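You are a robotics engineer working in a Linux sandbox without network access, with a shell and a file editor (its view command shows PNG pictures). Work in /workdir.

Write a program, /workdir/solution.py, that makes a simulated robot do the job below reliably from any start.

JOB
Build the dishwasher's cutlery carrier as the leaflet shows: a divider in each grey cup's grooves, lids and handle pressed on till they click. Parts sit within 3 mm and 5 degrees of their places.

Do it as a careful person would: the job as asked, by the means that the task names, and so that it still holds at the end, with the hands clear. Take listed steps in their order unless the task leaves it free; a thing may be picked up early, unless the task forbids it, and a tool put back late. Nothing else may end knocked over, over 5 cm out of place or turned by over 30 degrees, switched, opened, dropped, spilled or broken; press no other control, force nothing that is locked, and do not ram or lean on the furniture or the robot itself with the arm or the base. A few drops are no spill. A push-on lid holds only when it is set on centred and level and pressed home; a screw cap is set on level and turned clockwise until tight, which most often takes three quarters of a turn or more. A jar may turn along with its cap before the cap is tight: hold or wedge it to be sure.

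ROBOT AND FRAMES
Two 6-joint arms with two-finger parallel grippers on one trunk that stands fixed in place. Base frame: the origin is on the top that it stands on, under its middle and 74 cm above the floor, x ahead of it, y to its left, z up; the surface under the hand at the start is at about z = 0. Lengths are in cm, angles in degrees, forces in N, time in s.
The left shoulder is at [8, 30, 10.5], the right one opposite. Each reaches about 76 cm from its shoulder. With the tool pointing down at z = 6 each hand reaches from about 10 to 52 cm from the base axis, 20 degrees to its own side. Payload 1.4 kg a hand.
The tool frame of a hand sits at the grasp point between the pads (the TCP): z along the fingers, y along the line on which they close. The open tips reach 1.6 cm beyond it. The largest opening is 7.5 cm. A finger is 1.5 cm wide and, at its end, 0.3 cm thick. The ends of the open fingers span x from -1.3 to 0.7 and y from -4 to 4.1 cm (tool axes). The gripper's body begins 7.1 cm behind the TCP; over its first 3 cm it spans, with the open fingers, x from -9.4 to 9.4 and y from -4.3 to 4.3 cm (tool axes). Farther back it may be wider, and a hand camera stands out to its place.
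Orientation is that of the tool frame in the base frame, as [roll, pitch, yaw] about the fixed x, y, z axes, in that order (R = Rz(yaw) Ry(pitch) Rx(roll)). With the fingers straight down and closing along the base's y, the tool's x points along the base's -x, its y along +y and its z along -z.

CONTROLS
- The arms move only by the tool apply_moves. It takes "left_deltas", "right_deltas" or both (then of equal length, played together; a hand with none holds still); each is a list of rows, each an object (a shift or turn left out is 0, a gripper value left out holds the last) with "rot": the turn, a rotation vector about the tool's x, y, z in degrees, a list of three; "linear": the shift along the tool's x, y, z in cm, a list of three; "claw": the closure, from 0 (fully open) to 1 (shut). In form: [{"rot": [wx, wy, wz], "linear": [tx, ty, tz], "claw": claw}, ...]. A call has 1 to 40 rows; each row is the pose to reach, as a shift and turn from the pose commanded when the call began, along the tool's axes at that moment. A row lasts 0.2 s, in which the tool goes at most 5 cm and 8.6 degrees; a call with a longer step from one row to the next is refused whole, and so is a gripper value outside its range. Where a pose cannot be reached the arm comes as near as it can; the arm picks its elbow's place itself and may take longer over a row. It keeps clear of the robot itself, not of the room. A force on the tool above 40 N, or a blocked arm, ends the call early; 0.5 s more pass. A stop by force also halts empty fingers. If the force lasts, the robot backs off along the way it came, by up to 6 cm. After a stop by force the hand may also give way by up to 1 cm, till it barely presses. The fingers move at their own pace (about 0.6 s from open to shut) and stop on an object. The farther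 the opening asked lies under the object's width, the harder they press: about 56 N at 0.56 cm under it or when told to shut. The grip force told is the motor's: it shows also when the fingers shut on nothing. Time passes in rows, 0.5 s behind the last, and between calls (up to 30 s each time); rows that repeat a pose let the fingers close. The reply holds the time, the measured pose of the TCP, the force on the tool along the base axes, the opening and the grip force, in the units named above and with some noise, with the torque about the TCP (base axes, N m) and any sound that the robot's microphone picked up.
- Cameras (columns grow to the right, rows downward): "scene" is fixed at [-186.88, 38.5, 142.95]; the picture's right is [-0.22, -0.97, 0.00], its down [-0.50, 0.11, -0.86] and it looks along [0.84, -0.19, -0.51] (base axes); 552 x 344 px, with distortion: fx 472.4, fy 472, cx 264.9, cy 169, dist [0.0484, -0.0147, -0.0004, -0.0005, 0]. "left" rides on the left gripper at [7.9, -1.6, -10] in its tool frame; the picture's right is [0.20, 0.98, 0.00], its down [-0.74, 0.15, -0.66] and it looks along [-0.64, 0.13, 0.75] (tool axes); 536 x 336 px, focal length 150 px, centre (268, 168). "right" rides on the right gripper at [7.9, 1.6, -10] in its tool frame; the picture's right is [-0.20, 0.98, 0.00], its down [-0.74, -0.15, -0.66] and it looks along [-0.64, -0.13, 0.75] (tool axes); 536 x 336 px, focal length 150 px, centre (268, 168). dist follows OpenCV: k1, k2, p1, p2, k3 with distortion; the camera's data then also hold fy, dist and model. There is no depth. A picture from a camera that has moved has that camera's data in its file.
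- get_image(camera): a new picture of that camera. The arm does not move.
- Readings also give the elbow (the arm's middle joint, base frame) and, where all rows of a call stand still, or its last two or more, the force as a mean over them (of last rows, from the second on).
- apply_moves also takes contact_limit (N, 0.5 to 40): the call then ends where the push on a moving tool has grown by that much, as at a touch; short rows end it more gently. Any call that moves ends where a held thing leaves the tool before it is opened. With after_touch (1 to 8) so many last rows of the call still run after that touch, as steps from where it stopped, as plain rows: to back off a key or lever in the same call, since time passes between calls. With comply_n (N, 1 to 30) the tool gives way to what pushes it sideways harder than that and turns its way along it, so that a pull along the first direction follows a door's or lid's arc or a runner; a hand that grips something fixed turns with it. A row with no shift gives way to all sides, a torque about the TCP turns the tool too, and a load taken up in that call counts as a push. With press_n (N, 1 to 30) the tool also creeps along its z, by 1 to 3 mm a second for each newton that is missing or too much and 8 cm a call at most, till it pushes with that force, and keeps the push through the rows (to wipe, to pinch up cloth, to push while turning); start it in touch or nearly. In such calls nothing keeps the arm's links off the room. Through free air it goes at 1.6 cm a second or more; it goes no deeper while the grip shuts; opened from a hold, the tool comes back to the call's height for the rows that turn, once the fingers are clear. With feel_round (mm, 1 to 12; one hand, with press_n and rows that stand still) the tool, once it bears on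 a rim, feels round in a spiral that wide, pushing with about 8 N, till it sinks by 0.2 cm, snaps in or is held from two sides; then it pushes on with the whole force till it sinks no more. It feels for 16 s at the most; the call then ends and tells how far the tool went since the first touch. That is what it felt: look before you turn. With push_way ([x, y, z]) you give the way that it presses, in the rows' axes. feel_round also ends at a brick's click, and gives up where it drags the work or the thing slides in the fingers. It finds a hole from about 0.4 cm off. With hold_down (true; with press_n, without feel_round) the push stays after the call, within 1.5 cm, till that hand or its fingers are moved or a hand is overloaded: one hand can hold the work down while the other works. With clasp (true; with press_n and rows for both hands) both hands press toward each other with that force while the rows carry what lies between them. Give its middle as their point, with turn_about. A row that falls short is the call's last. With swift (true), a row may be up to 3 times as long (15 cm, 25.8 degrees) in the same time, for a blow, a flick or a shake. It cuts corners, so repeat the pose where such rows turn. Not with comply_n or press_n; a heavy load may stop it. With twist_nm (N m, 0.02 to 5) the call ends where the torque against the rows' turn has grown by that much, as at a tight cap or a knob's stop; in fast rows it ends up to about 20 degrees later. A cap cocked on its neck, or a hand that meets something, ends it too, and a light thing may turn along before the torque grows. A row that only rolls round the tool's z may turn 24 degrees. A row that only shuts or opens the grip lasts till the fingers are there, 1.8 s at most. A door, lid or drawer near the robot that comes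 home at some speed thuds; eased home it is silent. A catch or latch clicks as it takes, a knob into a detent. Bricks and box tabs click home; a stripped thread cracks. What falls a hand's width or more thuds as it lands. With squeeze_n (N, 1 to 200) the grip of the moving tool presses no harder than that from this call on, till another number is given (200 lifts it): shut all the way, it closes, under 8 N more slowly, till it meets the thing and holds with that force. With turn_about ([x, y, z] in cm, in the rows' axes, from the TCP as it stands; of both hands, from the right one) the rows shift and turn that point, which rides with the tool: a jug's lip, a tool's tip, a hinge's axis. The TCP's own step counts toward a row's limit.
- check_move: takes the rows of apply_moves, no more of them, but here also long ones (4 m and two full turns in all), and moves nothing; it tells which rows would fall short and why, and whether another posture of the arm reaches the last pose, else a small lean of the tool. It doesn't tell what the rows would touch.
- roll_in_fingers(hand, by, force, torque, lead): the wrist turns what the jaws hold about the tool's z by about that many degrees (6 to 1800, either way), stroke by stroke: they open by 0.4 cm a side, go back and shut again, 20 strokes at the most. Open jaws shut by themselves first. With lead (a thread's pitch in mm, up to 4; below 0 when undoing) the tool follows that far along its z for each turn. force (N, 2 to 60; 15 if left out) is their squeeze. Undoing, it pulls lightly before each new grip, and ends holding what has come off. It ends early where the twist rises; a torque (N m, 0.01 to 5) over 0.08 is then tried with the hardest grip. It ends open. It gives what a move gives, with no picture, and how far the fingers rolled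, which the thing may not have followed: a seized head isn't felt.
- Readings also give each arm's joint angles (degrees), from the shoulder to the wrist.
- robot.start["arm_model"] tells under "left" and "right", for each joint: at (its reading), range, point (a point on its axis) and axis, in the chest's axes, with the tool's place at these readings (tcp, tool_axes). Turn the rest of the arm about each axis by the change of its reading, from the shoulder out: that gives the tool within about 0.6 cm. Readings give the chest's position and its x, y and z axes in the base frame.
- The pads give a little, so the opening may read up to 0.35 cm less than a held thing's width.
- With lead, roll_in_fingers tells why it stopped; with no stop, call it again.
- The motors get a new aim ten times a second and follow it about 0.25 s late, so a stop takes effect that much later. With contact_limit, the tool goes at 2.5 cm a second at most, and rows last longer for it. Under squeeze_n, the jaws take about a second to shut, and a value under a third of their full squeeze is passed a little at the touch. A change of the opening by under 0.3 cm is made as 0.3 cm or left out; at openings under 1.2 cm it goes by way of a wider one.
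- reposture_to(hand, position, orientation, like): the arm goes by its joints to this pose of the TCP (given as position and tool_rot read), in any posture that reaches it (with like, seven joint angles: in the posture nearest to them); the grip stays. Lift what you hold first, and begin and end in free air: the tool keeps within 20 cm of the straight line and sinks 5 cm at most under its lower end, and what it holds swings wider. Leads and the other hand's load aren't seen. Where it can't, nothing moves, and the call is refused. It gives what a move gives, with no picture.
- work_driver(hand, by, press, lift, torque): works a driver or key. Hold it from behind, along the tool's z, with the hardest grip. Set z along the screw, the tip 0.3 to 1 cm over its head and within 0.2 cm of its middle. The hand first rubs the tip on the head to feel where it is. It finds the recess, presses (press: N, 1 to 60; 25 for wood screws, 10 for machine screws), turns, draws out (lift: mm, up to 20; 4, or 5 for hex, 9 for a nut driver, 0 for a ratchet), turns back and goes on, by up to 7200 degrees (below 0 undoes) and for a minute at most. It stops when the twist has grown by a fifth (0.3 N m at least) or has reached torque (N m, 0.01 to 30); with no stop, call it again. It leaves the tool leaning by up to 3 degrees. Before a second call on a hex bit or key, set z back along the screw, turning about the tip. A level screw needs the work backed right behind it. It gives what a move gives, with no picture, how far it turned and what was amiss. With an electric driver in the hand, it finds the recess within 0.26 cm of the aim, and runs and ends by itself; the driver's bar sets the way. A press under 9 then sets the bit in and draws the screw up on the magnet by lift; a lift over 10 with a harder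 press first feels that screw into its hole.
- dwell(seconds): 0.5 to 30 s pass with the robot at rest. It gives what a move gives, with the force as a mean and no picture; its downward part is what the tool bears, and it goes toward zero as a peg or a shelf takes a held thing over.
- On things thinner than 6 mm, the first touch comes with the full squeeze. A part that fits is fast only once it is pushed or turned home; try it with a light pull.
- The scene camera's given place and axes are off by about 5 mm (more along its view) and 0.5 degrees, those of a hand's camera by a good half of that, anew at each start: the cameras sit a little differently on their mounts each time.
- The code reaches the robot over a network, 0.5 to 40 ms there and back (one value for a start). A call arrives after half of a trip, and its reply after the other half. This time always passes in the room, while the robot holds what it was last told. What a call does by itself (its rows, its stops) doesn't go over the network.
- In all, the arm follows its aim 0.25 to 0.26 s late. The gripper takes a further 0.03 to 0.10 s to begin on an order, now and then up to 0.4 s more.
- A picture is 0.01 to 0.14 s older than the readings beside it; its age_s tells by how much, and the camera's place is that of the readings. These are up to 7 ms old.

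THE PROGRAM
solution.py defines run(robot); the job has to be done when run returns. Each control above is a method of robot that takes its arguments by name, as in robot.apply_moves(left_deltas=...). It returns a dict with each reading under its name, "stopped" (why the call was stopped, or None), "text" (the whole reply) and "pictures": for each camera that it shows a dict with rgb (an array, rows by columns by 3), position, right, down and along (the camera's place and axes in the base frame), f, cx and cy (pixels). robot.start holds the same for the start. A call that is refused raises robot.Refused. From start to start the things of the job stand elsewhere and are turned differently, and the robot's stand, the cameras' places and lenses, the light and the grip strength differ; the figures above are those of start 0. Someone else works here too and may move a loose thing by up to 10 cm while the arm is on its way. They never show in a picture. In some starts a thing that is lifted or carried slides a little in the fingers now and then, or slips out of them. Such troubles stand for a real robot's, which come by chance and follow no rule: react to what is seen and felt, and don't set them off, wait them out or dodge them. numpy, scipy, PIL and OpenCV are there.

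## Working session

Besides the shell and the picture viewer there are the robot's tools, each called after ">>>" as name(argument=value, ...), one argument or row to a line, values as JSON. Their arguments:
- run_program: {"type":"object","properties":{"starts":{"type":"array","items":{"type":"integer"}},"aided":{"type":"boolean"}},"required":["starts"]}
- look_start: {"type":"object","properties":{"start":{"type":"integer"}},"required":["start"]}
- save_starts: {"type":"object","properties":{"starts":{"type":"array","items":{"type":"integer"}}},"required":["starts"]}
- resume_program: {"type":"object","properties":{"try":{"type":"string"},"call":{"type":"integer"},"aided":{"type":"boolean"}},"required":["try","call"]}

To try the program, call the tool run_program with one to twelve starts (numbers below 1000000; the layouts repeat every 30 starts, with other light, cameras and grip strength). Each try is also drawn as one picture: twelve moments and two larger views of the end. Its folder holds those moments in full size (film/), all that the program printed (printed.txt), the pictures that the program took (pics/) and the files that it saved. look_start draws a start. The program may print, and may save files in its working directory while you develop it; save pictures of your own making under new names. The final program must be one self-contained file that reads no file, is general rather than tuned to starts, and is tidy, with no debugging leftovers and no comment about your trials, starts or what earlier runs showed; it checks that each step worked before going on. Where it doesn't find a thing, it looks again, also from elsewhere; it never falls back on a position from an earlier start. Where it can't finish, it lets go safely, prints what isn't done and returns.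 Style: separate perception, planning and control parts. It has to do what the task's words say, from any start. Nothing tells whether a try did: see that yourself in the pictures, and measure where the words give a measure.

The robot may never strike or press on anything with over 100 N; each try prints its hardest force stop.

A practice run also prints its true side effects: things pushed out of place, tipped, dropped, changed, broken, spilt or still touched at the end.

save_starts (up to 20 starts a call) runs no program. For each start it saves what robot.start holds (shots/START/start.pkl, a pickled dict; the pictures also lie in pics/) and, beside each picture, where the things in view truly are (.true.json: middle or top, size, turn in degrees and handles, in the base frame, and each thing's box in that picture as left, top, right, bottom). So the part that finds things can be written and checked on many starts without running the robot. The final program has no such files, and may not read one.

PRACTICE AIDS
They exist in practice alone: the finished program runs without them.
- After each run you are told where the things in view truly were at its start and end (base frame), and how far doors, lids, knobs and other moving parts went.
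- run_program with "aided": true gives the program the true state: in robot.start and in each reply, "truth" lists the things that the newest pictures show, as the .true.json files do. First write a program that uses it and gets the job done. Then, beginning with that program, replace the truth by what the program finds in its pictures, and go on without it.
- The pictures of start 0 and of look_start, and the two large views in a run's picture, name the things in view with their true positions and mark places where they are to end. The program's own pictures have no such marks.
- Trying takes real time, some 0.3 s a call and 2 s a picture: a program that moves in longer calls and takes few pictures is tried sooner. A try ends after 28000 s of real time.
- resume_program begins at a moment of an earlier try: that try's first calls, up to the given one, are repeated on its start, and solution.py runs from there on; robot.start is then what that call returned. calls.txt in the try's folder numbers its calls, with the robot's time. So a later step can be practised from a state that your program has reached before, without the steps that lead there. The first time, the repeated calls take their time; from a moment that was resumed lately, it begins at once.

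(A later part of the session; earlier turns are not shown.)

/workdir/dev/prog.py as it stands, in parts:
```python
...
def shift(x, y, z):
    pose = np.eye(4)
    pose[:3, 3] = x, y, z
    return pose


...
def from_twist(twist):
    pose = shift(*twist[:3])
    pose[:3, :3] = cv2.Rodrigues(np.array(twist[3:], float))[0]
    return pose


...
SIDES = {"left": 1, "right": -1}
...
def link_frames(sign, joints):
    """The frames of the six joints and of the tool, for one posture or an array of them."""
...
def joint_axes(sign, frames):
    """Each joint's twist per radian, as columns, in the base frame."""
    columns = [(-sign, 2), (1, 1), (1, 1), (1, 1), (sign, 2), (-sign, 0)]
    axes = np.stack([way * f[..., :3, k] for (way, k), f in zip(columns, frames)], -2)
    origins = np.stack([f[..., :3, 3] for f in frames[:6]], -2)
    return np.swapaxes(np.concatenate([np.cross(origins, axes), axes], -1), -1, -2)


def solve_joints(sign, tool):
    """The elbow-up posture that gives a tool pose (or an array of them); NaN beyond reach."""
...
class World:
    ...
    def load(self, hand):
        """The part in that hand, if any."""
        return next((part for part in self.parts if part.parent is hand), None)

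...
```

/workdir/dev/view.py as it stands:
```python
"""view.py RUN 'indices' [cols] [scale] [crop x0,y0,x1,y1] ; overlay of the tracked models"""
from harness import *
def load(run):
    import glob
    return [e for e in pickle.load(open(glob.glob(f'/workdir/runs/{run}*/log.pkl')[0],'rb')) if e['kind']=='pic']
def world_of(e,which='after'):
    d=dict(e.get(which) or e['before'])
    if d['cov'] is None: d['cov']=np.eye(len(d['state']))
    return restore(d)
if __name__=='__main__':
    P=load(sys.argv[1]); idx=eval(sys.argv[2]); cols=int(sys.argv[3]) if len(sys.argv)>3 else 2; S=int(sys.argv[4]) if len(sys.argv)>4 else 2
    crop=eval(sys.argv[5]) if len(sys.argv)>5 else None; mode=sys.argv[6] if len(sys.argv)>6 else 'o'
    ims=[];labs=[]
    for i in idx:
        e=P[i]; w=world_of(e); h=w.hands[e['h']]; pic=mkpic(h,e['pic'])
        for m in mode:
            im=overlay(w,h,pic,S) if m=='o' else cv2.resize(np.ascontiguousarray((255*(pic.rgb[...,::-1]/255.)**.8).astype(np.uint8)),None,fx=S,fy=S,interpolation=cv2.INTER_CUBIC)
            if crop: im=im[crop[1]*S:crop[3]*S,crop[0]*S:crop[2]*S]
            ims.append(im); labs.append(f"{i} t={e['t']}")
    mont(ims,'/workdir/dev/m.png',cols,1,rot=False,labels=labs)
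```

```bash
cd /workdir; grep -v "^   #\|^  pic\|CHECK" runs/009_start4/trace.txt | cut -c1-150; grep -h "click\|thud\|stopped\|slid\|left the" runs/009_*/trace.txt | cut -c1-330
```

```text
[38.6 #22] grey cup left pitch 17 cost 1.76 [1 1]
[46.5 #28] width 0.24
[60.2 #37] entered? [ 0.07 -0.01  1.68]
[62.2 #39] left to go [ 0.01 -0.02  0.07]
[65.5 #42] grey cup left pitch 17 cost 2.35 [-1 -1]
[76.3 #48] width 0.22
[93.8 #59] entered? [0.04 0.05 1.58]
[95.8 #61] left to go [ 0.05 -0.03 -0.  ]
[99.0 #64] grey cup right pitch 30 cost 2.60 [-1  1]
[113.1 #71] width 0.22
[129.2 #81] entered? [0.05 0.05 1.57]
[131.1 #83] left to go [0.07 0.07 0.09]
[134.4 #86] green cup left pitch 30 cost 2.09 [-1 -1]
[145.4 #93] width 0.22
[160.1 #103] entered? [0.04 0.03 1.67]
[162.1 #105] left to go [ 0.04 -0.04  0.02]
[165.3 #108] divider right pitch 24 cost 2.07 [-1  1]
[177.5 #115] width 0.19
[190.7 #125] entered? [ 0.05 -0.12  8.99]
[192.6 #127] groove? [-0.    0.06  7.48]
[196.7 #129] left to go [ 0.08  0.01 -0.02]
[199.7 #132] divider right pitch 17 cost 2.13 [-1  1]
[208.9 #138] width 0.22
[221.1 #147] entered? [-0.16 -0.02  8.91]
[223.2 #149] groove? [-0.16  0.11  7.36]
[227.3 #151] left to go [-0.17  0.05 -0.09]
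[230.5 #154] divider right pitch 17 cost 2.35 [-1  1]
[239.7 #160] width 0.19
[252.9 #170] entered? [-0.16  0.11  8.87]
[255.0 #172] groove? [-0.16  0.09  7.51]
[259.1 #174] left to go [-0.18  0.05  0.1 ]
[262.4 #177] slotted lid left pitch 17 cost 1.63 [1 1]
[277.5 #184] width 1.13
[289.7 #193] entered? [-0.01  0.01  0.11]
[291.2 #194] press [-0.04  0.08  0.12] [0.  0.4 5.2] [-0.    0.78  0.86 -0.76  0.14  0.19]
[292.6 #195] press [-0.07 -0.    0.09] [1.5 0.3 7.8] [-0.1   0.85  1.63 -1.49 -0.3  -0.12]
[294.3 #196] press [-0.06  0.09  0.07] [-1.2  1.8 10.6] [-0.    1.72  1.72 -1.63 -0.04  0.12]
[296.2 #197] press [-0.08  0.05  0.04] [-1.   1.3 13.2] [-0.07  2.22  2.09 -2.01  0.01  0.09]
[298.6 #198] press [-0.11  0.03  0.01] [-0.7  1.6 15.7] [ 0.12  2.43  2.75 -2.67  0.06  0.11]
[301.3 #199] press [-0.13  0.13 -0.07] [-0.7  3.3 15.7] [-0.11  3.03  2.93 -2.86 -0.08  0.03]
[305.9 #204] slotted lid left pitch 17 cost 1.88 [1 1]
[314.1 #210] width 1.13
[325.9 #219] entered? [-0.09 -0.    0.07]
[327.3 #220] press [-0.15  0.04  0.05] [ 0.2 -0.7  4.1] [-0.2   0.6   0.69 -0.46 -0.15  0.18]
[328.7 #221] press [-0.18 -0.06  0.02] [-1.  -0.4  7.4] [-0.11  0.58  1.55 -1.29 -0.38 -0.11]
[330.4 #222] press [-0.18  0.09 -0.04] [0.5 0.4 7.6] [-0.05  1.4   1.39 -1.14 -0.18  0.1 ]
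[332.1 #223] press [-0.2   0.1  -0.06] [-0.4  1.3 12. ] [-0.33  1.89  1.67 -1.43 -0.2   0.08]
[334.1 #224] press [-0.2   0.   -0.04] [-1.1  1.3 12.1] [-0.12  2.49  1.96 -1.81 -0.23  0.07]
[336.6 #225] press [-0.22  0.08 -0.07] [-0.6  2.1 15.4] [-0.07  2.9   2.32 -2.18 -0.13  0.15]
[341.2 #230] slotted lid right pitch 17 cost 2.04 [-1  1]
[354.2 #237] width 1.13
[367.1 #247] entered? [-0.09 -0.04  0.16]
[368.8 #248] press [-0.08 -0.03  0.14] [ 0.6 -0.3  6.6] [ 0.48  0.77  1.1  -1.2   0.34  0.41]
[370.2 #249] press [-0.05 -0.04  0.11] [ 0.6 -0.5 10.4] [ 0.46  1.1   1.62 -1.72  0.35  0.44]
[372.0 #250] press [-0.07 -0.07  0.09] [-0.1 -0.6 11.1] [ 0.35  1.42  2.18 -2.28  0.03  0.41]
[373.9 #251] press [-0.06 -0.08  0.08] [-1.1 -2.7 12.9] [ 0.28  2.37  2.13 -2.24 -0.43  0.22]
[376.5 #252] press [ 0.01 -0.07  0.06] [-0.6 -1.3 15. ] [ 0.1   2.71  2.62 -2.71 -0.48 -0.03]
[379.2 #253] press [-0.04 -0.14  0.02] [-0.8 -4.1 15.4] [ 0.26  2.95  3.22 -3.37 -0.37 -0.04]
[383.7 #258] mesh lid left pitch 17 cost 1.99 [1 1]
[397.7 #265] width 1.13
[411.9 #276] entered? [0.11 0.06 0.74]
[413.5 #277] press [0.1  0.02 0.7 ] [-0.4  0.2  5.5] [-0.13  1.5   0.53 -0.79 -0.26 -0.11]
[415.2 #278] press [0.11 0.02 0.67] [-1.4 -0.6  6. ] [-0.12  1.8   0.87 -1.13 -0.44  0.02]
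[417.2 #279] press [ 0.08 -0.01  0.63] [-1.5 -0.4  8.2] [-0.1   2.15  1.11 -1.31 -0.48  0.1 ]
[419.7 #280] press [0.05 0.07 0.62] [-0.8 -0.2  9.3] [-0.29  2.59  1.27 -1.42 -0.85 -0.01]
[422.4 #281] press [-0.01 -0.16  0.55] [-1.5  2.1  8.1] [-0.2   3.07  1.23 -1.36 -1.13  0.03]
[425.4 #282] press [-0.03 -0.14  0.52] [-1.5  1.1 10.5] [-0.1   3.07  2.05 -2.08 -1.24  0.12]
[430.1 #287] handle right pitch 30 cost 2.97 [-1  1]
[441.7 #294] width 2.32
[457.7 #306] entered? [ 0.75 -0.09  2.31]
[459.6 #308] left to go [ 0.8  -0.1   0.55]
[461.2 #309] press [ 0.81 -0.06  0.5 ] [ 0.5 -3.1  4.5] [ 0.5   1.36  0.99 -0.77  0.15 -0.23]
[462.9 #310] press [ 0.9  -0.06  0.43] [ 2.3 -1.7  9.3] [ 0.51  1.63  1.4  -1.21  0.31 -0.2 ]
[464.9 #311] press [ 1.07 -0.13  0.43] [ 1.  -3.5  9.4] [ 0.67  2.07  1.73 -1.42  0.58 -0.22]
[467.2 #312] press [ 1.19 -0.19  0.4 ] [ 1.3 -3.3 11.6] [ 0.7   2.33  2.23 -1.75  0.67 -0.29]
[470.0 #313] press [ 1.39 -0.34  0.37] [ 1.9 -4.3 14.3] [ 0.77  2.82  2.44 -1.73  0.82 -0.4 ]
[472.9 #314] press [ 1.54 -0.33  0.33] [ 1.6 -3.7 16.8] [ 0.8   2.95  3.04 -2.21  1.04 -0.46]
   #128 t=197.2 r rows=14 {'contact_limit': 12} [21.78  5.17 18.35] F [-1.7 -2.3 -0.3] w 0.22 stopped in row 11 (right hand): the force on the tool changed by as much as was asked; the commanded pose now lies on the row's line, as far along as the tool got
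   #182 t=265.8 r rows=14 {'contact_limit': 12} [ 20.75 -12.64  19.04] F [ 0.  -0.9  1.6] w 0.22 stopped in row 6 (right hand): the force on the tool changed by as much as was asked; the commanded pose now lies on the row's line, as far along as the tool got
   #184 t=267.1 r rows=2 {} [ 20.78 -12.57  19.05] F [-0.3  1.   0. ] w 2.21 heard: thud, thud
   #150 t=221.1 r rows=13 {'contact_limit': 12} [27.84  4.88 18.1 ] F [-0.1 -1.1 -0.4] w 0.20 stopped in row 8 (right hand): the force on the tool changed by as much as was asked; the commanded pose now lies on the row's line, as far along as the tool got
```

```bash
cd /workdir; for s in 0 18; do grep -v "^   #\|^  pic\|CHECK\|width\|File\|^    " runs/009_start$s/trace.txt | cut -c1-150 | head -36; done
```

```text
[38.4 #22] grey cup left pitch 17 cost 1.59 [-1  1]
[61.9 #38] entered? [-0.04 -0.13  1.57]
[63.8 #40] left to go [-0.02 -0.1   0.07]
[67.1 #43] grey cup right pitch 17 cost 1.83 [ 1 -1]
[97.7 #60] entered? [-0.04 -0.05  1.73]
[99.5 #62] left to go [-0.04 -0.03  0.05]
[103.1 #65] grey cup right pitch 36 cost 3.49 [ 1 -1]
[125.9 #80] entered? [-0.02 -0.05  1.7 ]
[127.6 #82] left to go [0.02 0.03 0.07]
[131.2 #85] green cup left pitch 36 cost 3.08 [ 1 -1]
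[160.9 #104] entered? [ 0.63 -0.04  2.32]
[162.8 #106] left to go [ 1.64 -0.07  2.09]
[166.0 #109] divider right pitch 24 cost 1.98 [1 1]
[190.8 #125] entered? [-0.29 -0.    9.65]
[193.1 #127] groove? [-0.48  0.05  9.66]
[197.2 #129] left to go [-7.49  3.22 10.17]
[200.1 #132] divider right pitch 17 cost 2.15 [1 1]
[226.6 #152] entered? [ 0.37 -0.32  8.64]
[228.6 #154] groove? [ 0.32 -0.29  7.3 ]
[232.7 #156] left to go [ 0.49 -0.3  -0.37]
[235.7 #159] divider right pitch 17 cost 2.80 [1 1]
[261.3 #179] entered? [0.44 0.57 9.69]
[263.6 #181] groove? [0.38 0.59 9.61]
[265.8 #183] left to go [0.56 0.65 9.6 ]
[268.8 #186] slotted lid right pitch 17 cost 1.92 [1 1]
[291.1 #204] entered? [-0.24 -0.08  0.99]
[293.0 #205] press [-0.25 -0.06  0.98] [ 1.  -0.8  8.9] [ 0.02  0.61  1.74 -1.1   0.7   0.  ]
[294.9 #206] press [-0.24 -0.03  0.95] [-0.2 -0.2  8.8] [-0.05  1.36  1.62 -1.02  0.83 -0.13]
[297.4 #207] press [-0.29 -0.04  0.91] [-0.2 -1.6 11.4] [ 0.14  1.57  2.15 -1.5   0.96 -0.08]
[300.1 #208] press [-0.32 -0.04  0.88] [ 0.1 -2.7 12.1] [ 0.21  1.86  2.62 -1.95  1.03 -0.19]
[303.0 #209] press [-0.33 -0.03  0.81] [ 0.3 -2.6 13.8] [ 0.24  2.36  2.73 -2.11  1.03 -0.11]
[306.4 #210] press [-0.41 -0.08  0.81] [ 0.4 -2.6 17. ] [ 0.12  3.01  2.8  -2.12  0.99 -0.32]
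[311.2 #215] slotted lid right pitch 17 cost 2.06 [1 1]
[332.4 #232] entered? [-0.25 -0.01  0.64]
[334.0 #233] press [-0.25  0.01  0.63] [ 1.8 -0.2  8.1] [-0.    0.43  1.43 -0.72  0.78  0.  ]
[335.8 #234] press [-0.28  0.07  0.59] [ 1.4 -0.5 10.6] [-0.02  0.82  1.83 -1.02  0.63 -0.15]
[38.3 #22] grey cup left pitch 17 cost 1.32 [-1  1]
[60.8 #38] entered? [-0.03 -0.07  1.76]
[62.8 #40] left to go [-0.01 -0.02  0.09]
[65.9 #43] grey cup left pitch 17 cost 2.01 [ 1 -1]
[89.8 #59] entered? [-0.22 -0.13  1.81]
[91.7 #61] left to go [-0.02 -0.18  0.11]
[94.9 #64] grey cup right pitch 17 cost 2.18 [ 1 -1]
[123.9 #80] entered? [-0.07 -0.06  1.53]
[125.7 #82] left to go [-0.03  0.02  0.05]
[128.7 #85] green cup left pitch 24 cost 3.13 [ 1 -1]
[154.5 #102] entered? [-0.09 -0.11  1.62]
[156.4 #104] left to go [-0.1  -0.13  0.04]
[159.6 #107] divider right pitch 30 cost 2.91 [1 1]
[184.4 #124] entered? [0.12 0.01 9.02]
[186.3 #126] groove? [ 0.04 -0.04  7.41]
[190.4 #128] left to go [ 0.03 -0.03 -0.01]
[193.5 #131] divider right pitch 24 cost 3.10 [1 1]
[216.1 #147] entered? [0.1  0.15 9.25]
[218.1 #149] groove? [-0.27  0.21  9.2 ]
[221.1 #151] left to go [-3.36  1.85  9.24]
Traceback (most recent call last):
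prog.Setback: no way to seat a divider
```

```bash
cd /workdir; sed -n '/green cup left/,/divider right/p' runs/009_start0/trace.txt | cut -c1-250 | sed -n '8,24p'; echo; sed -n '/#131\] divider/,$p' runs/009_start18/trace.txt | cut -c1-250 | head -26; echo;  sed -n '/mesh lid left/,/press/p' runs/009_start4/trace.txt | cut -c1-250 | grep pic
```

```text
   #92 t=144.3 l rows=1 {'squeeze_n': 40} [34.44 10.12  8.9 ] F [2.6 0.3 1.4] w 0.22 
[144.3 #92] width 0.22
   #93 t=146.1 l rows=6 {} [34.23 10.29 11.63] F [-0.7  0.5 -0.8] w 0.22 
  pic35 #94 t=146.1 l jump 0.09 0.17  green_cup0:0.66/287/0.77 e=[ 0.03  0.09 -0.13] -0.4 tilt 1.3/1 others 0.48 0.55 0.40 0.56 0.63
   #95 t=151.2 l rows=21 {} [ 16.17 -19.58  14.  ] F [-1.1  4.5 -2.9] w 0.22 
  pic36 #96 t=151.2 l jump 0.29 0.31  green_cup0:0.61/247/0.65 e=[-0.19  0.03 -0.16] -0.3 tilt 9.2/9 frame0:0.54/85/0.07 e=[-0.15  0.08 -0.02] 0.0 tilt 0.0/0 others 0.50 0.00 0.66 0.45
   #97 t=152.8 l rows=5 {} [ 16.91 -18.57  12.59] F [-0.1 -4.   0.6] w 0.22 
   #98 t=153.9 l rows=2 {} [ 16.59 -18.83  13.12] F [-0.7  3.7 -1.8] w 0.22 
  pic37 #99 t=153.9 l jump 0.23 0.36  green_cup0:0.61/219/0.63 e=[-0.42  0.13 -0.3 ] -0.2 tilt 9.3/9 frame0:0.61/93/0.08 e=[-0.15  0.08 -0.02] 0.1 tilt 0.0/0 others 0.35 0.00 0.00 0.00
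   #100 t=154.9 l rows=2 {} [ 17.08 -18.68  12.92] F [ 0.  -2.   0.3] w 0.22 
   #101 t=155.9 l rows=2 {} [ 16.9  -18.78  13.25] F [ 1.  -3.3  0.8] w 0.22 
   #102 t=156.8 l rows=2 {} [ 16.98 -18.64  12.57] F [ 0.6 -1.  -0.8] w 0.22 
   #103 t=160.9 l rows=18 {} [ 17.5  -18.23  12.02] F [-0.8 -1.6  0.8] w 0.22 
  pic38 #104 t=160.9 l jump 0.26 0.46  green_cup0:0.57/187/0.53 e=[-0.27  0.06 -0.16] -1.1 tilt 1.1/1 frame0:0.63/80/0.08 e=[-0.15  0.08 -0.02] 0.1 tilt 0.0/0 others 0.48 0.00 0.00 0.00
[160.9 #104] entered? [ 0.63 -0.04  2.32]
   #105 t=162.8 l rows=6 {'contact_limit': 12} [ 17.43 -18.84  11.77] F [-0.4  0.9  5.4] w 0.22 
  pic39 #106 t=162.8 l jump 0.08 0.13  green_cup0:0.51/190/0.61 e=[-0.5   0.09 -0.3 ] -1.1 tilt 3.9/5 frame0:0.63/81/0.07 e=[-0.45  0.98 -0.03] 0.1 tilt 0.0/0 others 0.31 0.00 0.00 0.00

[193.5 #131] divider right pitch 24 cost 3.10 [1 1]
   #132 t=197.9 r rows=18 {} [ 22.8  -22.83  13.06] F [1.3 1.  0.9] w 2.21 
  pic50 #133 t=197.9 r jump 0.26 0.70  divider0:0.63/83/0.75 e=[ 0.02 -0.06 -0.1 ] 0.5 tilt 0.2/0 others 0.52 0.66 0.68 0.58 0.63
   #134 t=199.6 r rows=5 {} [ 23.58 -23.23  11.66] F [-0.1  0.7  0. ] w 2.21 
  pic51 #135 t=199.6 r jump 0.10 0.20  divider0:0.61/88/0.75 e=[ 0.03 -0.06 -0.09] 0.8 tilt 0.3/0 others 0.50 0.69 0.65 0.66 0.63
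   #136 t=201.3 r rows=5 {} [ 24.57 -23.19   9.24] F [0.8 1.  1.1] w 2.21 
   #137 t=202.6 r rows=1 {'squeeze_n': 40} [ 24.55 -23.16   9.17] F [1.2 1.8 1.2] w 0.20 
[202.6 #137] width 0.20
   #138 t=204.4 r rows=6 {} [ 24.48 -23.21  12.11] F [-0.6 -0.3  0.3] w 0.20 
  pic52 #139 t=204.4 r jump 0.06 0.11  divider0:0.59/79/0.64 e=[-0.06  0.03 -0.07] 0.2 tilt 0.9/0 others 0.48 0.70 0.63 0.60 0.64
   #140 t=208.7 r rows=18 {} [27.3  1.4 20.2] F [-1.9 -2.7 -1.8] w 0.20 
  pic53 #141 t=208.7 r jump 0.09 0.41  divider0:0.59/82/0.65 e=[ 0.1  -0.05  0.18] 0.1 tilt 6.5/6 grey_cup1:0.63/345/0.70 e=[ 0.11 -0.07 -0.  ] 0.5 tilt 0.1/0 others 0.00 0.61 0.59 0.65
   #142 t=210.2 r rows=4 {} [26.95  1.91 19.08] F [0.  0.1 0.9] w 0.20 
  pic54 #143 t=210.2 r jump 0.11 0.17  divider0:0.50/82/0.65 SHIFTED e=[ 0.06 -0.23 -0.23] 0.6 tilt 3.7/7 grey_cup1:0.67/356/0.69 e=[ 0.11 -0.07 -0.  ] 0.5 tilt 0.1/0 others 0.00 0.63 0.58 0.65
   #144 t=211.6 r rows=4 {} [27.06  1.91 19.32] F [-0.2  0.6 -0.1] w 0.20 
   #145 t=212.6 r rows=2 {} [27.13  1.88 19.49] F [-0.5  0.5  0.4] w 0.20 
   #146 t=216.1 r rows=15 {} [27.05  2.67 18.63] F [ 0.5 -0.8  0.7] w 0.20 
  pic55 #147 t=216.1 r jump 0.20 0.41  divider0:0.56/83/0.64 e=[ 0.05 -0.41 -0.3 ] 1.1 tilt 0.8/4 grey_cup1:0.60/359/0.69 e=[ 0.11 -0.07 -0.1 ] 0.5 tilt 0.1/1 others 0.00 0.57 0.41 0.74
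[216.1 #147] entered? [0.1  0.15 9.25]
   #148 t=218.1 r rows=7 {} [26.95  2.89 18.47] F [-0.2 -1.1  7. ] w 0.20 
  pic56 #149 t=218.1 r jump 0.10 0.16  divider0:0.55/81/0.62 e=[ 0.1  -0.46 -0.26] 0.5 tilt 2.6/5 grey_cup1:0.51/367/0.69 e=[ 0.11 -0.27 -0.2 ] 0.5 tilt 0.1/4 others 0.55 0.00 0.42 0.72
[218.1 #149] groove? [-0.27  0.21  9.2 ]
   #150 t=221.1 r rows=13 {'contact_limit': 12} [27.84  4.88 18.1 ] F [-0.1 -1.1 -0.4] w 0.20 stopped in row 8 (right hand): the force on the tool changed by as much as was asked; the commanded pose now lies on the row's line, as far along as the too
  pic57 #151 t=221.1 r jump 0.00 0.01  divider0:0.55/87/0.63 e=[ 0.07 -0.48 -0.21] 0.7 tilt 11.9/14 grey_cup1:0.20/409/0.70 BAD e=[-1.09 -2.97 -0.  ] 1.5 tilt 0.1/0 others 0.21 0.00 0.28 0.23
[221.1 #151] left to go [-3.36  1.85  9.24]
   #152 t=222.3 r rows=2 {} [27.73  4.6  17.97] F [-0.5 -0.4 -0.6] w 2.21 

  pic92 #261 t=392.9 l jump 0.32 0.94  mesh_lid0:0.80/122/0.96 e=[0.12 0.28 0.01] 0.7 tilt 0.1/0 others 0.70 0.71 0.89 0.74 0.62
  pic93 #263 t=394.5 l jump 0.06 0.05  mesh_lid0:0.77/138/0.94 e=[0.12 0.28 0.  ] 0.6 tilt 0.1/0 others 0.75 0.88 0.66 0.72 0.68
  pic94 #267 t=399.5 l jump 0.06 0.13  mesh_lid0:0.78/136/0.70 e=[ 0.13  0.18 -0.05] -0.1 tilt 0.6/1 others 0.72 0.89 0.65 0.76 0.64
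  pic95 #269 t=403.4 l jump 0.13 0.19  mesh_lid0:0.73/136/0.71 e=[-0.01  0.02 -0.13] 0.0 tilt 8.1/8 green_cup0:0.77/259/0.35 e=[ 0.32  0.26 -0.02] 0.6 tilt 0.1/0 others 0.36 0.00 0.49 0.63
  pic96 #271 t=405.0 l jump 0.15 0.32  mesh_lid0:0.68/138/0.71 e=[ 0.06  0.02 -0.12] -0.6 tilt 8.0/8 green_cup0:0.62/183/0.28 e=[ 0.32  0.26 -0.02] 0.6 tilt 0.1/0 others 0.36 0.00 0.42 0.00
  pic97 #276 t=411.9 l jump 0.16 0.30  mesh_lid0:0.71/137/0.71 e=[-0.1   0.17  0.01] -0.5 tilt 1.1/1 green_cup0:0.66/70/0.20 e=[ 0.33  0.26 -0.02] 0.6 tilt 0.1/0 others 0.48 0.00 0.46 0.00
```

```bash
cd /workdir/dev; python3 view.py 009_start18 '[52,53,54,55]' 4 3 '(190,0,345,215)' ro; cp m.png m1.png; python3 view.py 009_start4 '[95,96,97]' 2 3 '(130,30,430,220)' ro
```

```text
(no output)
```

View /workdir/dev/m1.png

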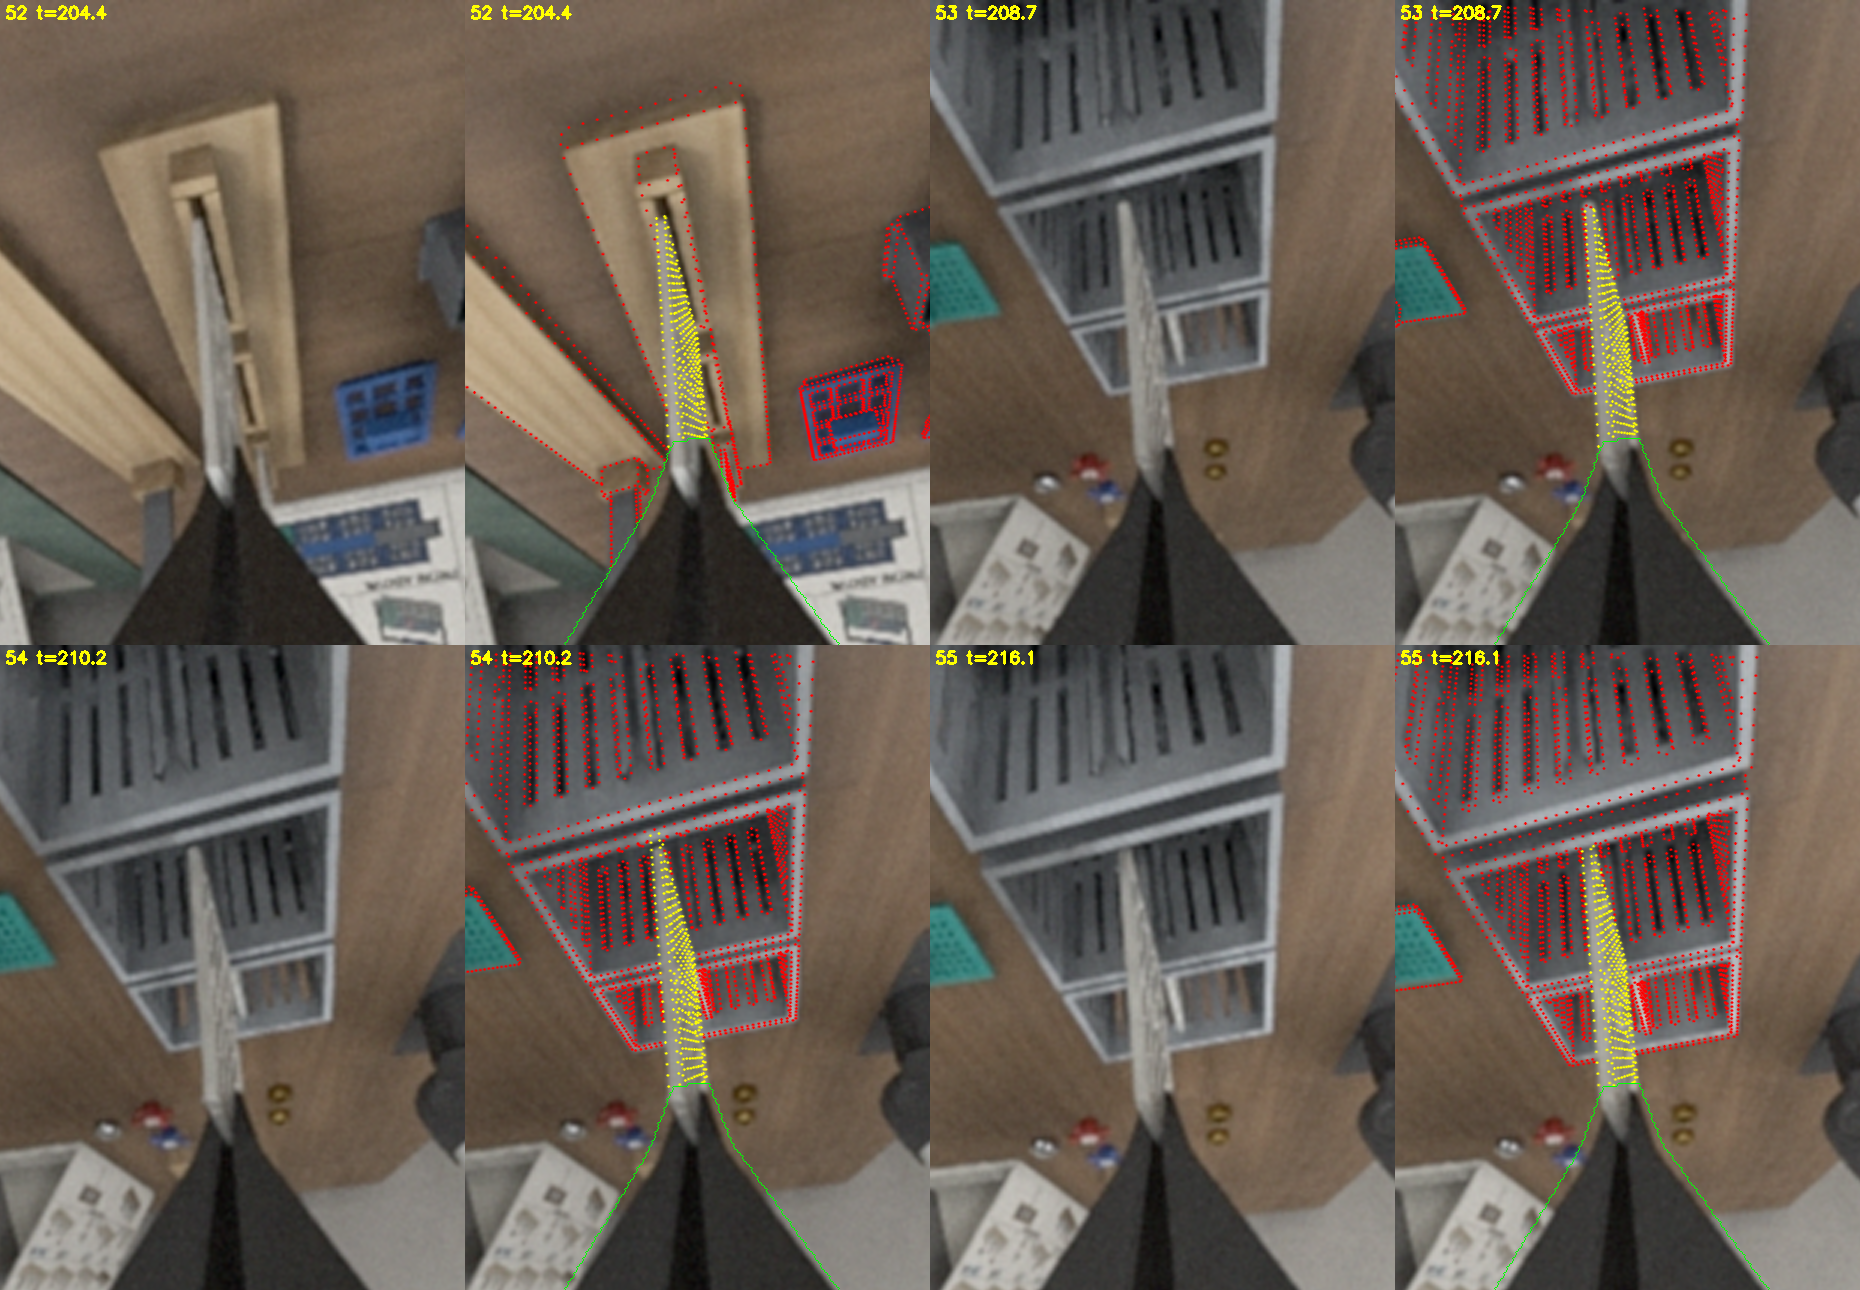

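View /workdir/dev/m.png

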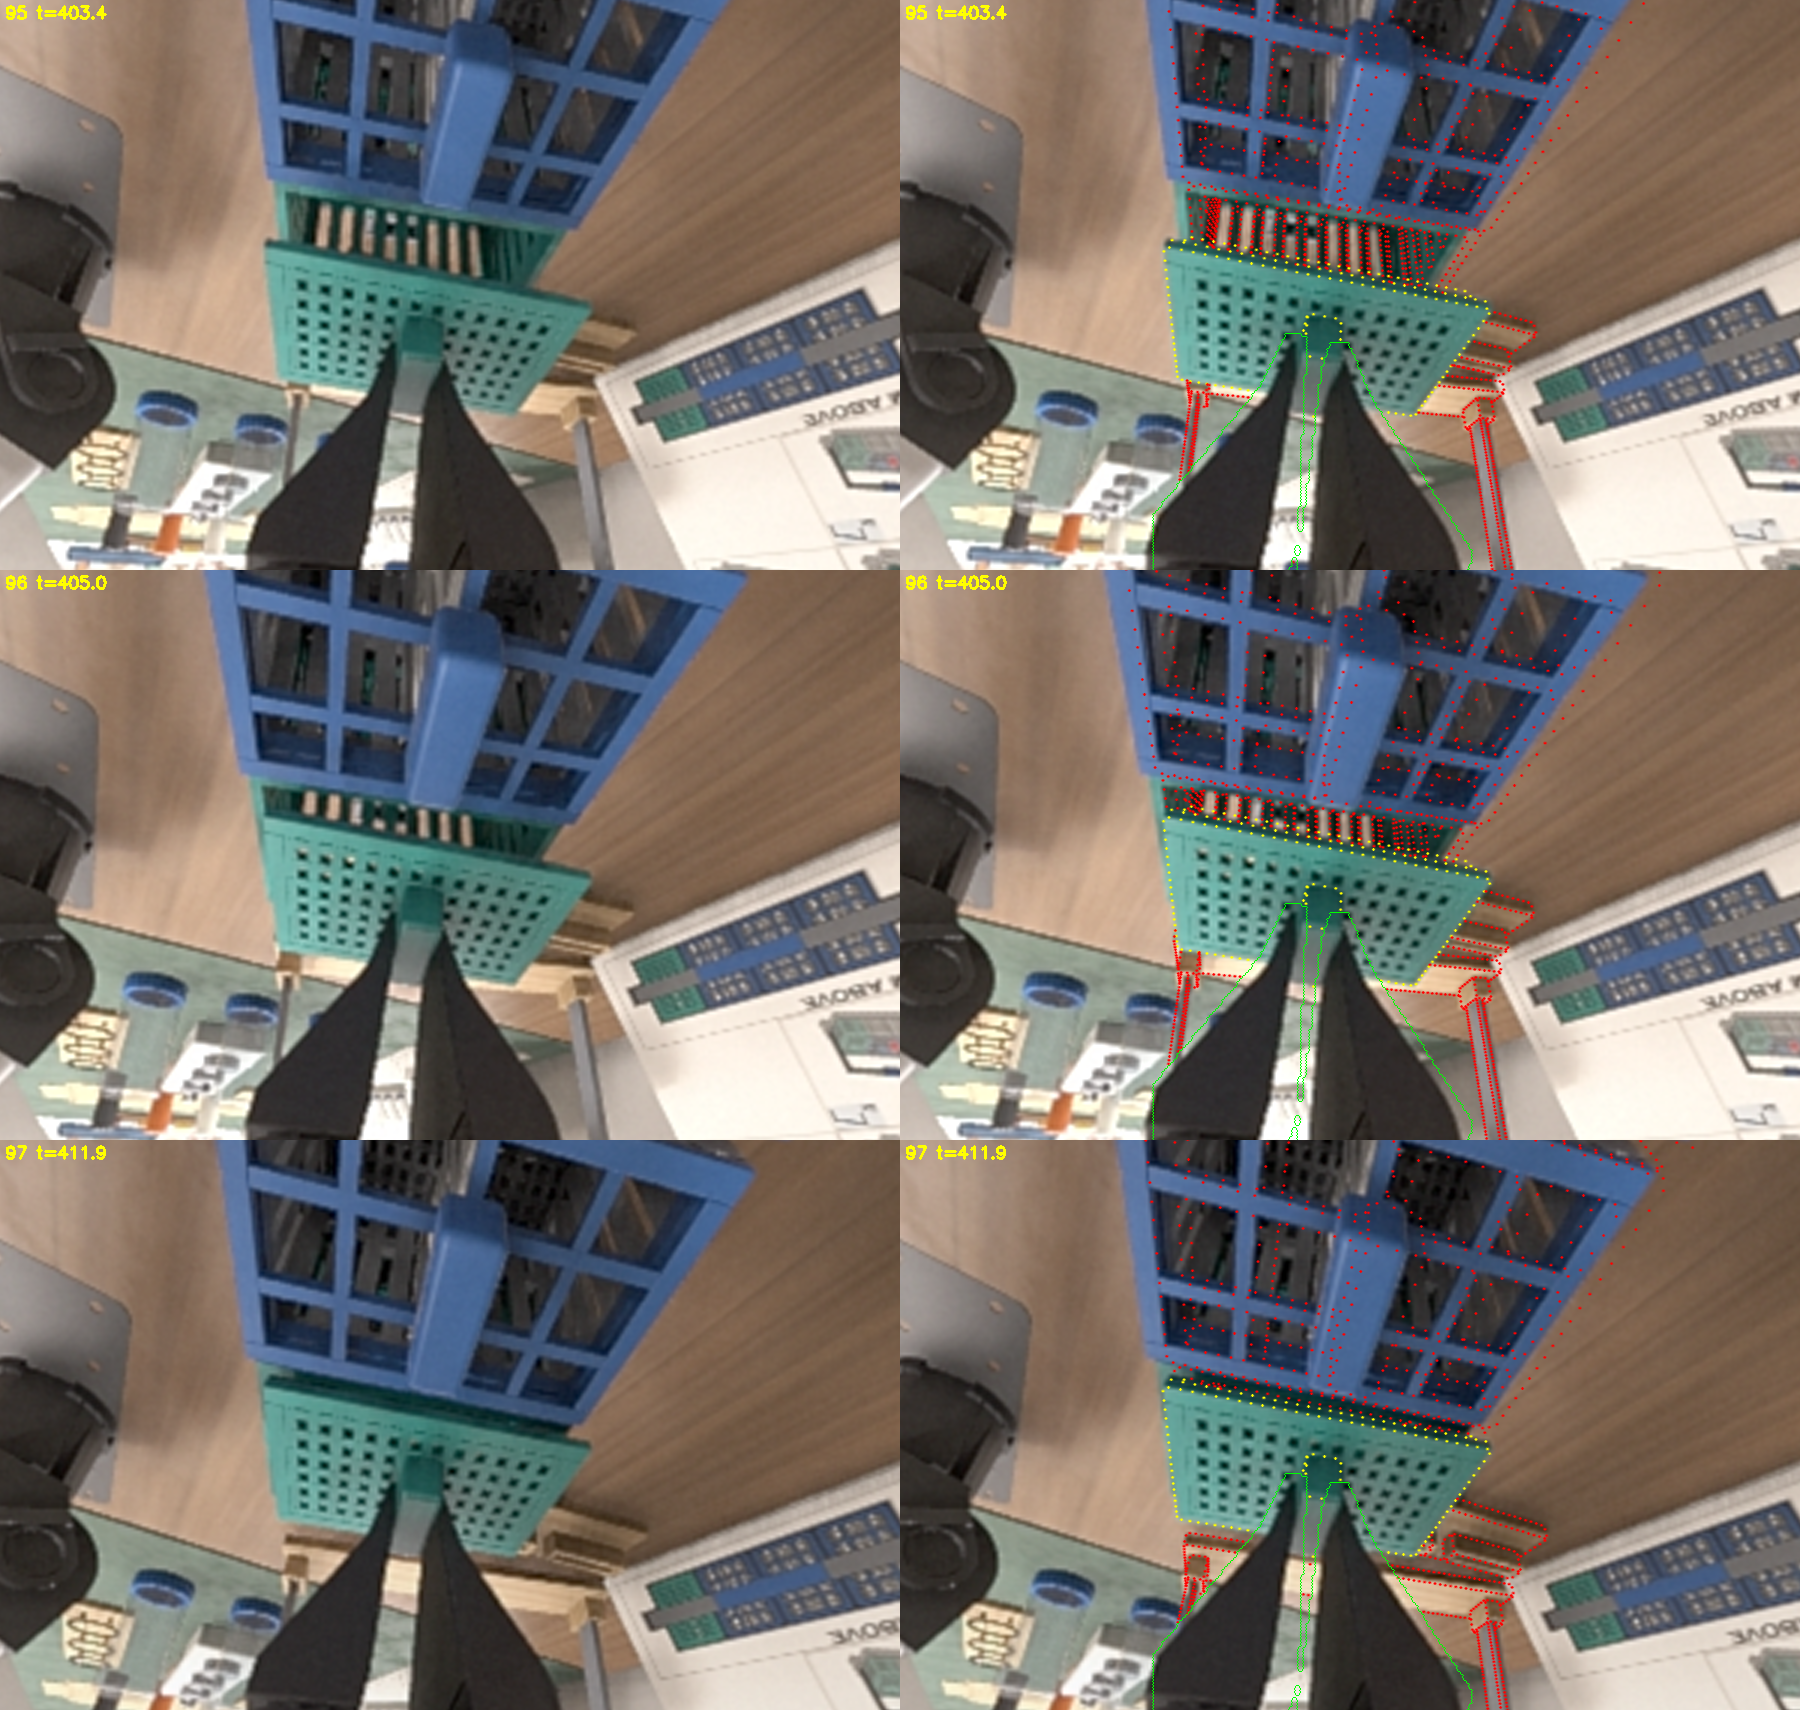

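```bash
cd /workdir/dev; cat > stiff2.py <<'E'
from harness import *
import glob
rows=[]
for f in glob.glob('/workdir/runs/009_*/log.pkl'):
    L=pickle.load(open(f,'rb')); s=int(f.split('start')[1].split('/')[0]); st=pickle.load(open(f'/workdir/shots/{s}/start.pkl','rb'))
    def T(rep,h):
        t=shift(*rep[h+'_position']); t[:3,:3]=Rotation.from_euler('xyz',rep[h+'_tool_rot'],degrees=True).as_matrix(); return t
    cmd={h:T(st,h) for h in SIDES}
    for e in L:
        if e['kind']!='move': continue
        h='left' if 'left_deltas' in e['kw'] else 'right'; r=e['kw'][h+'_deltas'][-1]; rep=e['rep']
        cmd[h]=cmd[h]@from_twist(np.r_[r['linear'],np.radians(r['rot'])])
        if rep['stopped']: break
        q=solve_joints(SIDES[h],T(rep,h)); dq=solve_joints(SIDES[h],cmd[h])-q
        fr=link_frames(SIDES[h],q); A=joint_axes(SIDES[h],fr); F=np.array(rep[h+'_wrist_force']); M=np.array(rep[h+'_wrist_torque'])
        p=fr[-1][:3,3]/100
        tau=(A[:3].T/100)@F+A[3:].T@(M+np.cross(p,F))
        rows.append(np.r_[dq,tau,np.linalg.norm(F)])
R=np.array(rows); print(len(R))
for name,m in (('free',R[:,12]<3.5),('load',R[:,12]>6)):
  for j in range(6):
    x,y=np.radians(R[m,j]),-R[m,6+j]; k=np.polyfit(x,y,1); print(name,j,m.sum(),'K %.1f off %.2f res %.3f corr %.2f sd dq %.2f mean %.2f'%(k[0],k[1],np.std(y-np.polyval(k,x)),np.corrcoef(x,y)[0,1],R[m,j].std(),R[m,j].mean()))
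E
python3 stiff2.py
```

```text
569
free 0 478 K 10.1 off 0.01 res 0.179 corr 0.21 sd dq 0.22 mean -0.01
free 1 478 K 13.2 off -0.01 res 0.252 corr 0.30 sd dq 0.35 mean 0.06
free 2 478 K 20.9 off 0.00 res 0.343 corr 0.35 sd dq 0.36 mean -0.01
free 3 478 K -3.4 off -0.01 res 0.226 corr -0.10 sd dq 0.40 mean -0.10
free 4 478 K -0.1 off -0.01 res 0.098 corr -0.01 sd dq 0.29 mean -0.05
free 5 478 K 1.8 off 0.00 res 0.040 corr 0.21 sd dq 0.26 mean -0.01
load 0 50 K 47.4 off 0.04 res 0.235 corr 0.69 sd dq 0.27 mean 0.07
load 1 50 K 54.2 off 1.02 res 0.355 corr 0.91 sd dq 0.82 mean 1.86
load 2 50 K 61.1 off 0.71 res 0.338 corr 0.93 sd dq 0.77 mean 2.05
load 3 50 K 16.2 off 0.39 res 0.183 corr 0.75 sd dq 0.73 mean -1.97
load 4 50 K 7.7 off 0.03 res 0.112 corr 0.47 sd dq 0.44 mean -0.10
load 5 50 K 7.6 off -0.03 res 0.064 corr 0.38 sd dq 0.20 mean -0.03
```

```bash
cd /workdir; sed -n '/handle right/,$p' runs/009_start4/trace.txt | cut -c1-250 | grep pic; cd dev; python3 view.py 009_start4 '[100,102,104]' 2 2 '(40,0,500,280)' ro
```

```text
  pic100 #290 t=436.9 r jump 0.08 0.63  handle0:0.65/180/0.62 e=[-0.27  0.02 -0.07] -1.3 tilt 0.2/0 others 0.59 0.79 0.00 0.00 0.00
  pic101 #292 t=438.5 r jump 0.04 0.13  handle0:0.66/201/0.67 SHIFTED e=[-0.2  -0.15 -0.07] -1.5 tilt 1.0/0 others 0.60 0.77 0.00 0.00 0.00
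  pic102 #296 t=443.4 r jump 0.03 0.01  handle0:0.55/145/0.35 BAD e=[-0.14 -0.13 -0.04] -1.6 tilt 0.8/0 others 0.57 0.72 0.00 0.00 0.00
  pic103 #298 t=450.5 r jump 0.40 0.91  handle0:0.47/100/0.29 BAD e=[0.3  0.11 0.37] -0.2 tilt 0.9/2 frame0:0.00/0/0.00 BAD e=[0.36 0.2  0.01] 0.6 tilt 0.1/0 others 0.91 0.00 0.00 0.43
  pic104 #301 t=452.5 r jump 0.06 0.39  handle0:0.51/102/0.28 BAD e=[0.31 0.25 0.38] -0.3 tilt 1.1/1 frame0:0.00/0/0.00 BAD e=[0.36 0.2  0.01] 0.6 tilt 0.1/0 others 0.89 0.00 0.48 0.00
  pic105 #306 t=457.7 r jump 0.12 0.19  handle0:0.39/99/0.27 BAD e=[0.15 0.64 0.24] 0.6 tilt 1.3/1 frame0:0.00/0/0.00 BAD e=[0.36 0.19 0.01] 0.6 tilt 0.1/0 others 0.92 0.00 0.49 0.00
  pic106 #308 t=459.6 r jump 0.03 0.03  handle0:0.37/93/0.26 BAD e=[0.17 0.56 0.28] 0.6 tilt 2.0/1 frame0:0.00/0/0.00 BAD e=[0.36 0.19 0.01] 0.6 tilt 0.1/0 others 0.94 0.00 0.50 0.00
  pic107 #316 t=474.6 r jump 0.08 0.22  handle0:0.34/97/0.26 BAD e=[0.22 0.84 0.33] 0.4 tilt 3.0/2 frame0:0.00/0/0.00 BAD e=[ 0.36 -0.11  0.01] 0.6 tilt 0.1/0 others 0.91 0.00 0.74 0.00
  pic108 #319 t=477.8 r jump 0.12 0.30  handle0:0.62/170/0.58 e=[ 0.38 -0.06 -0.19] 0.6 tilt 0.3/0 others 0.91 0.00 0.00 0.80 0.00
```

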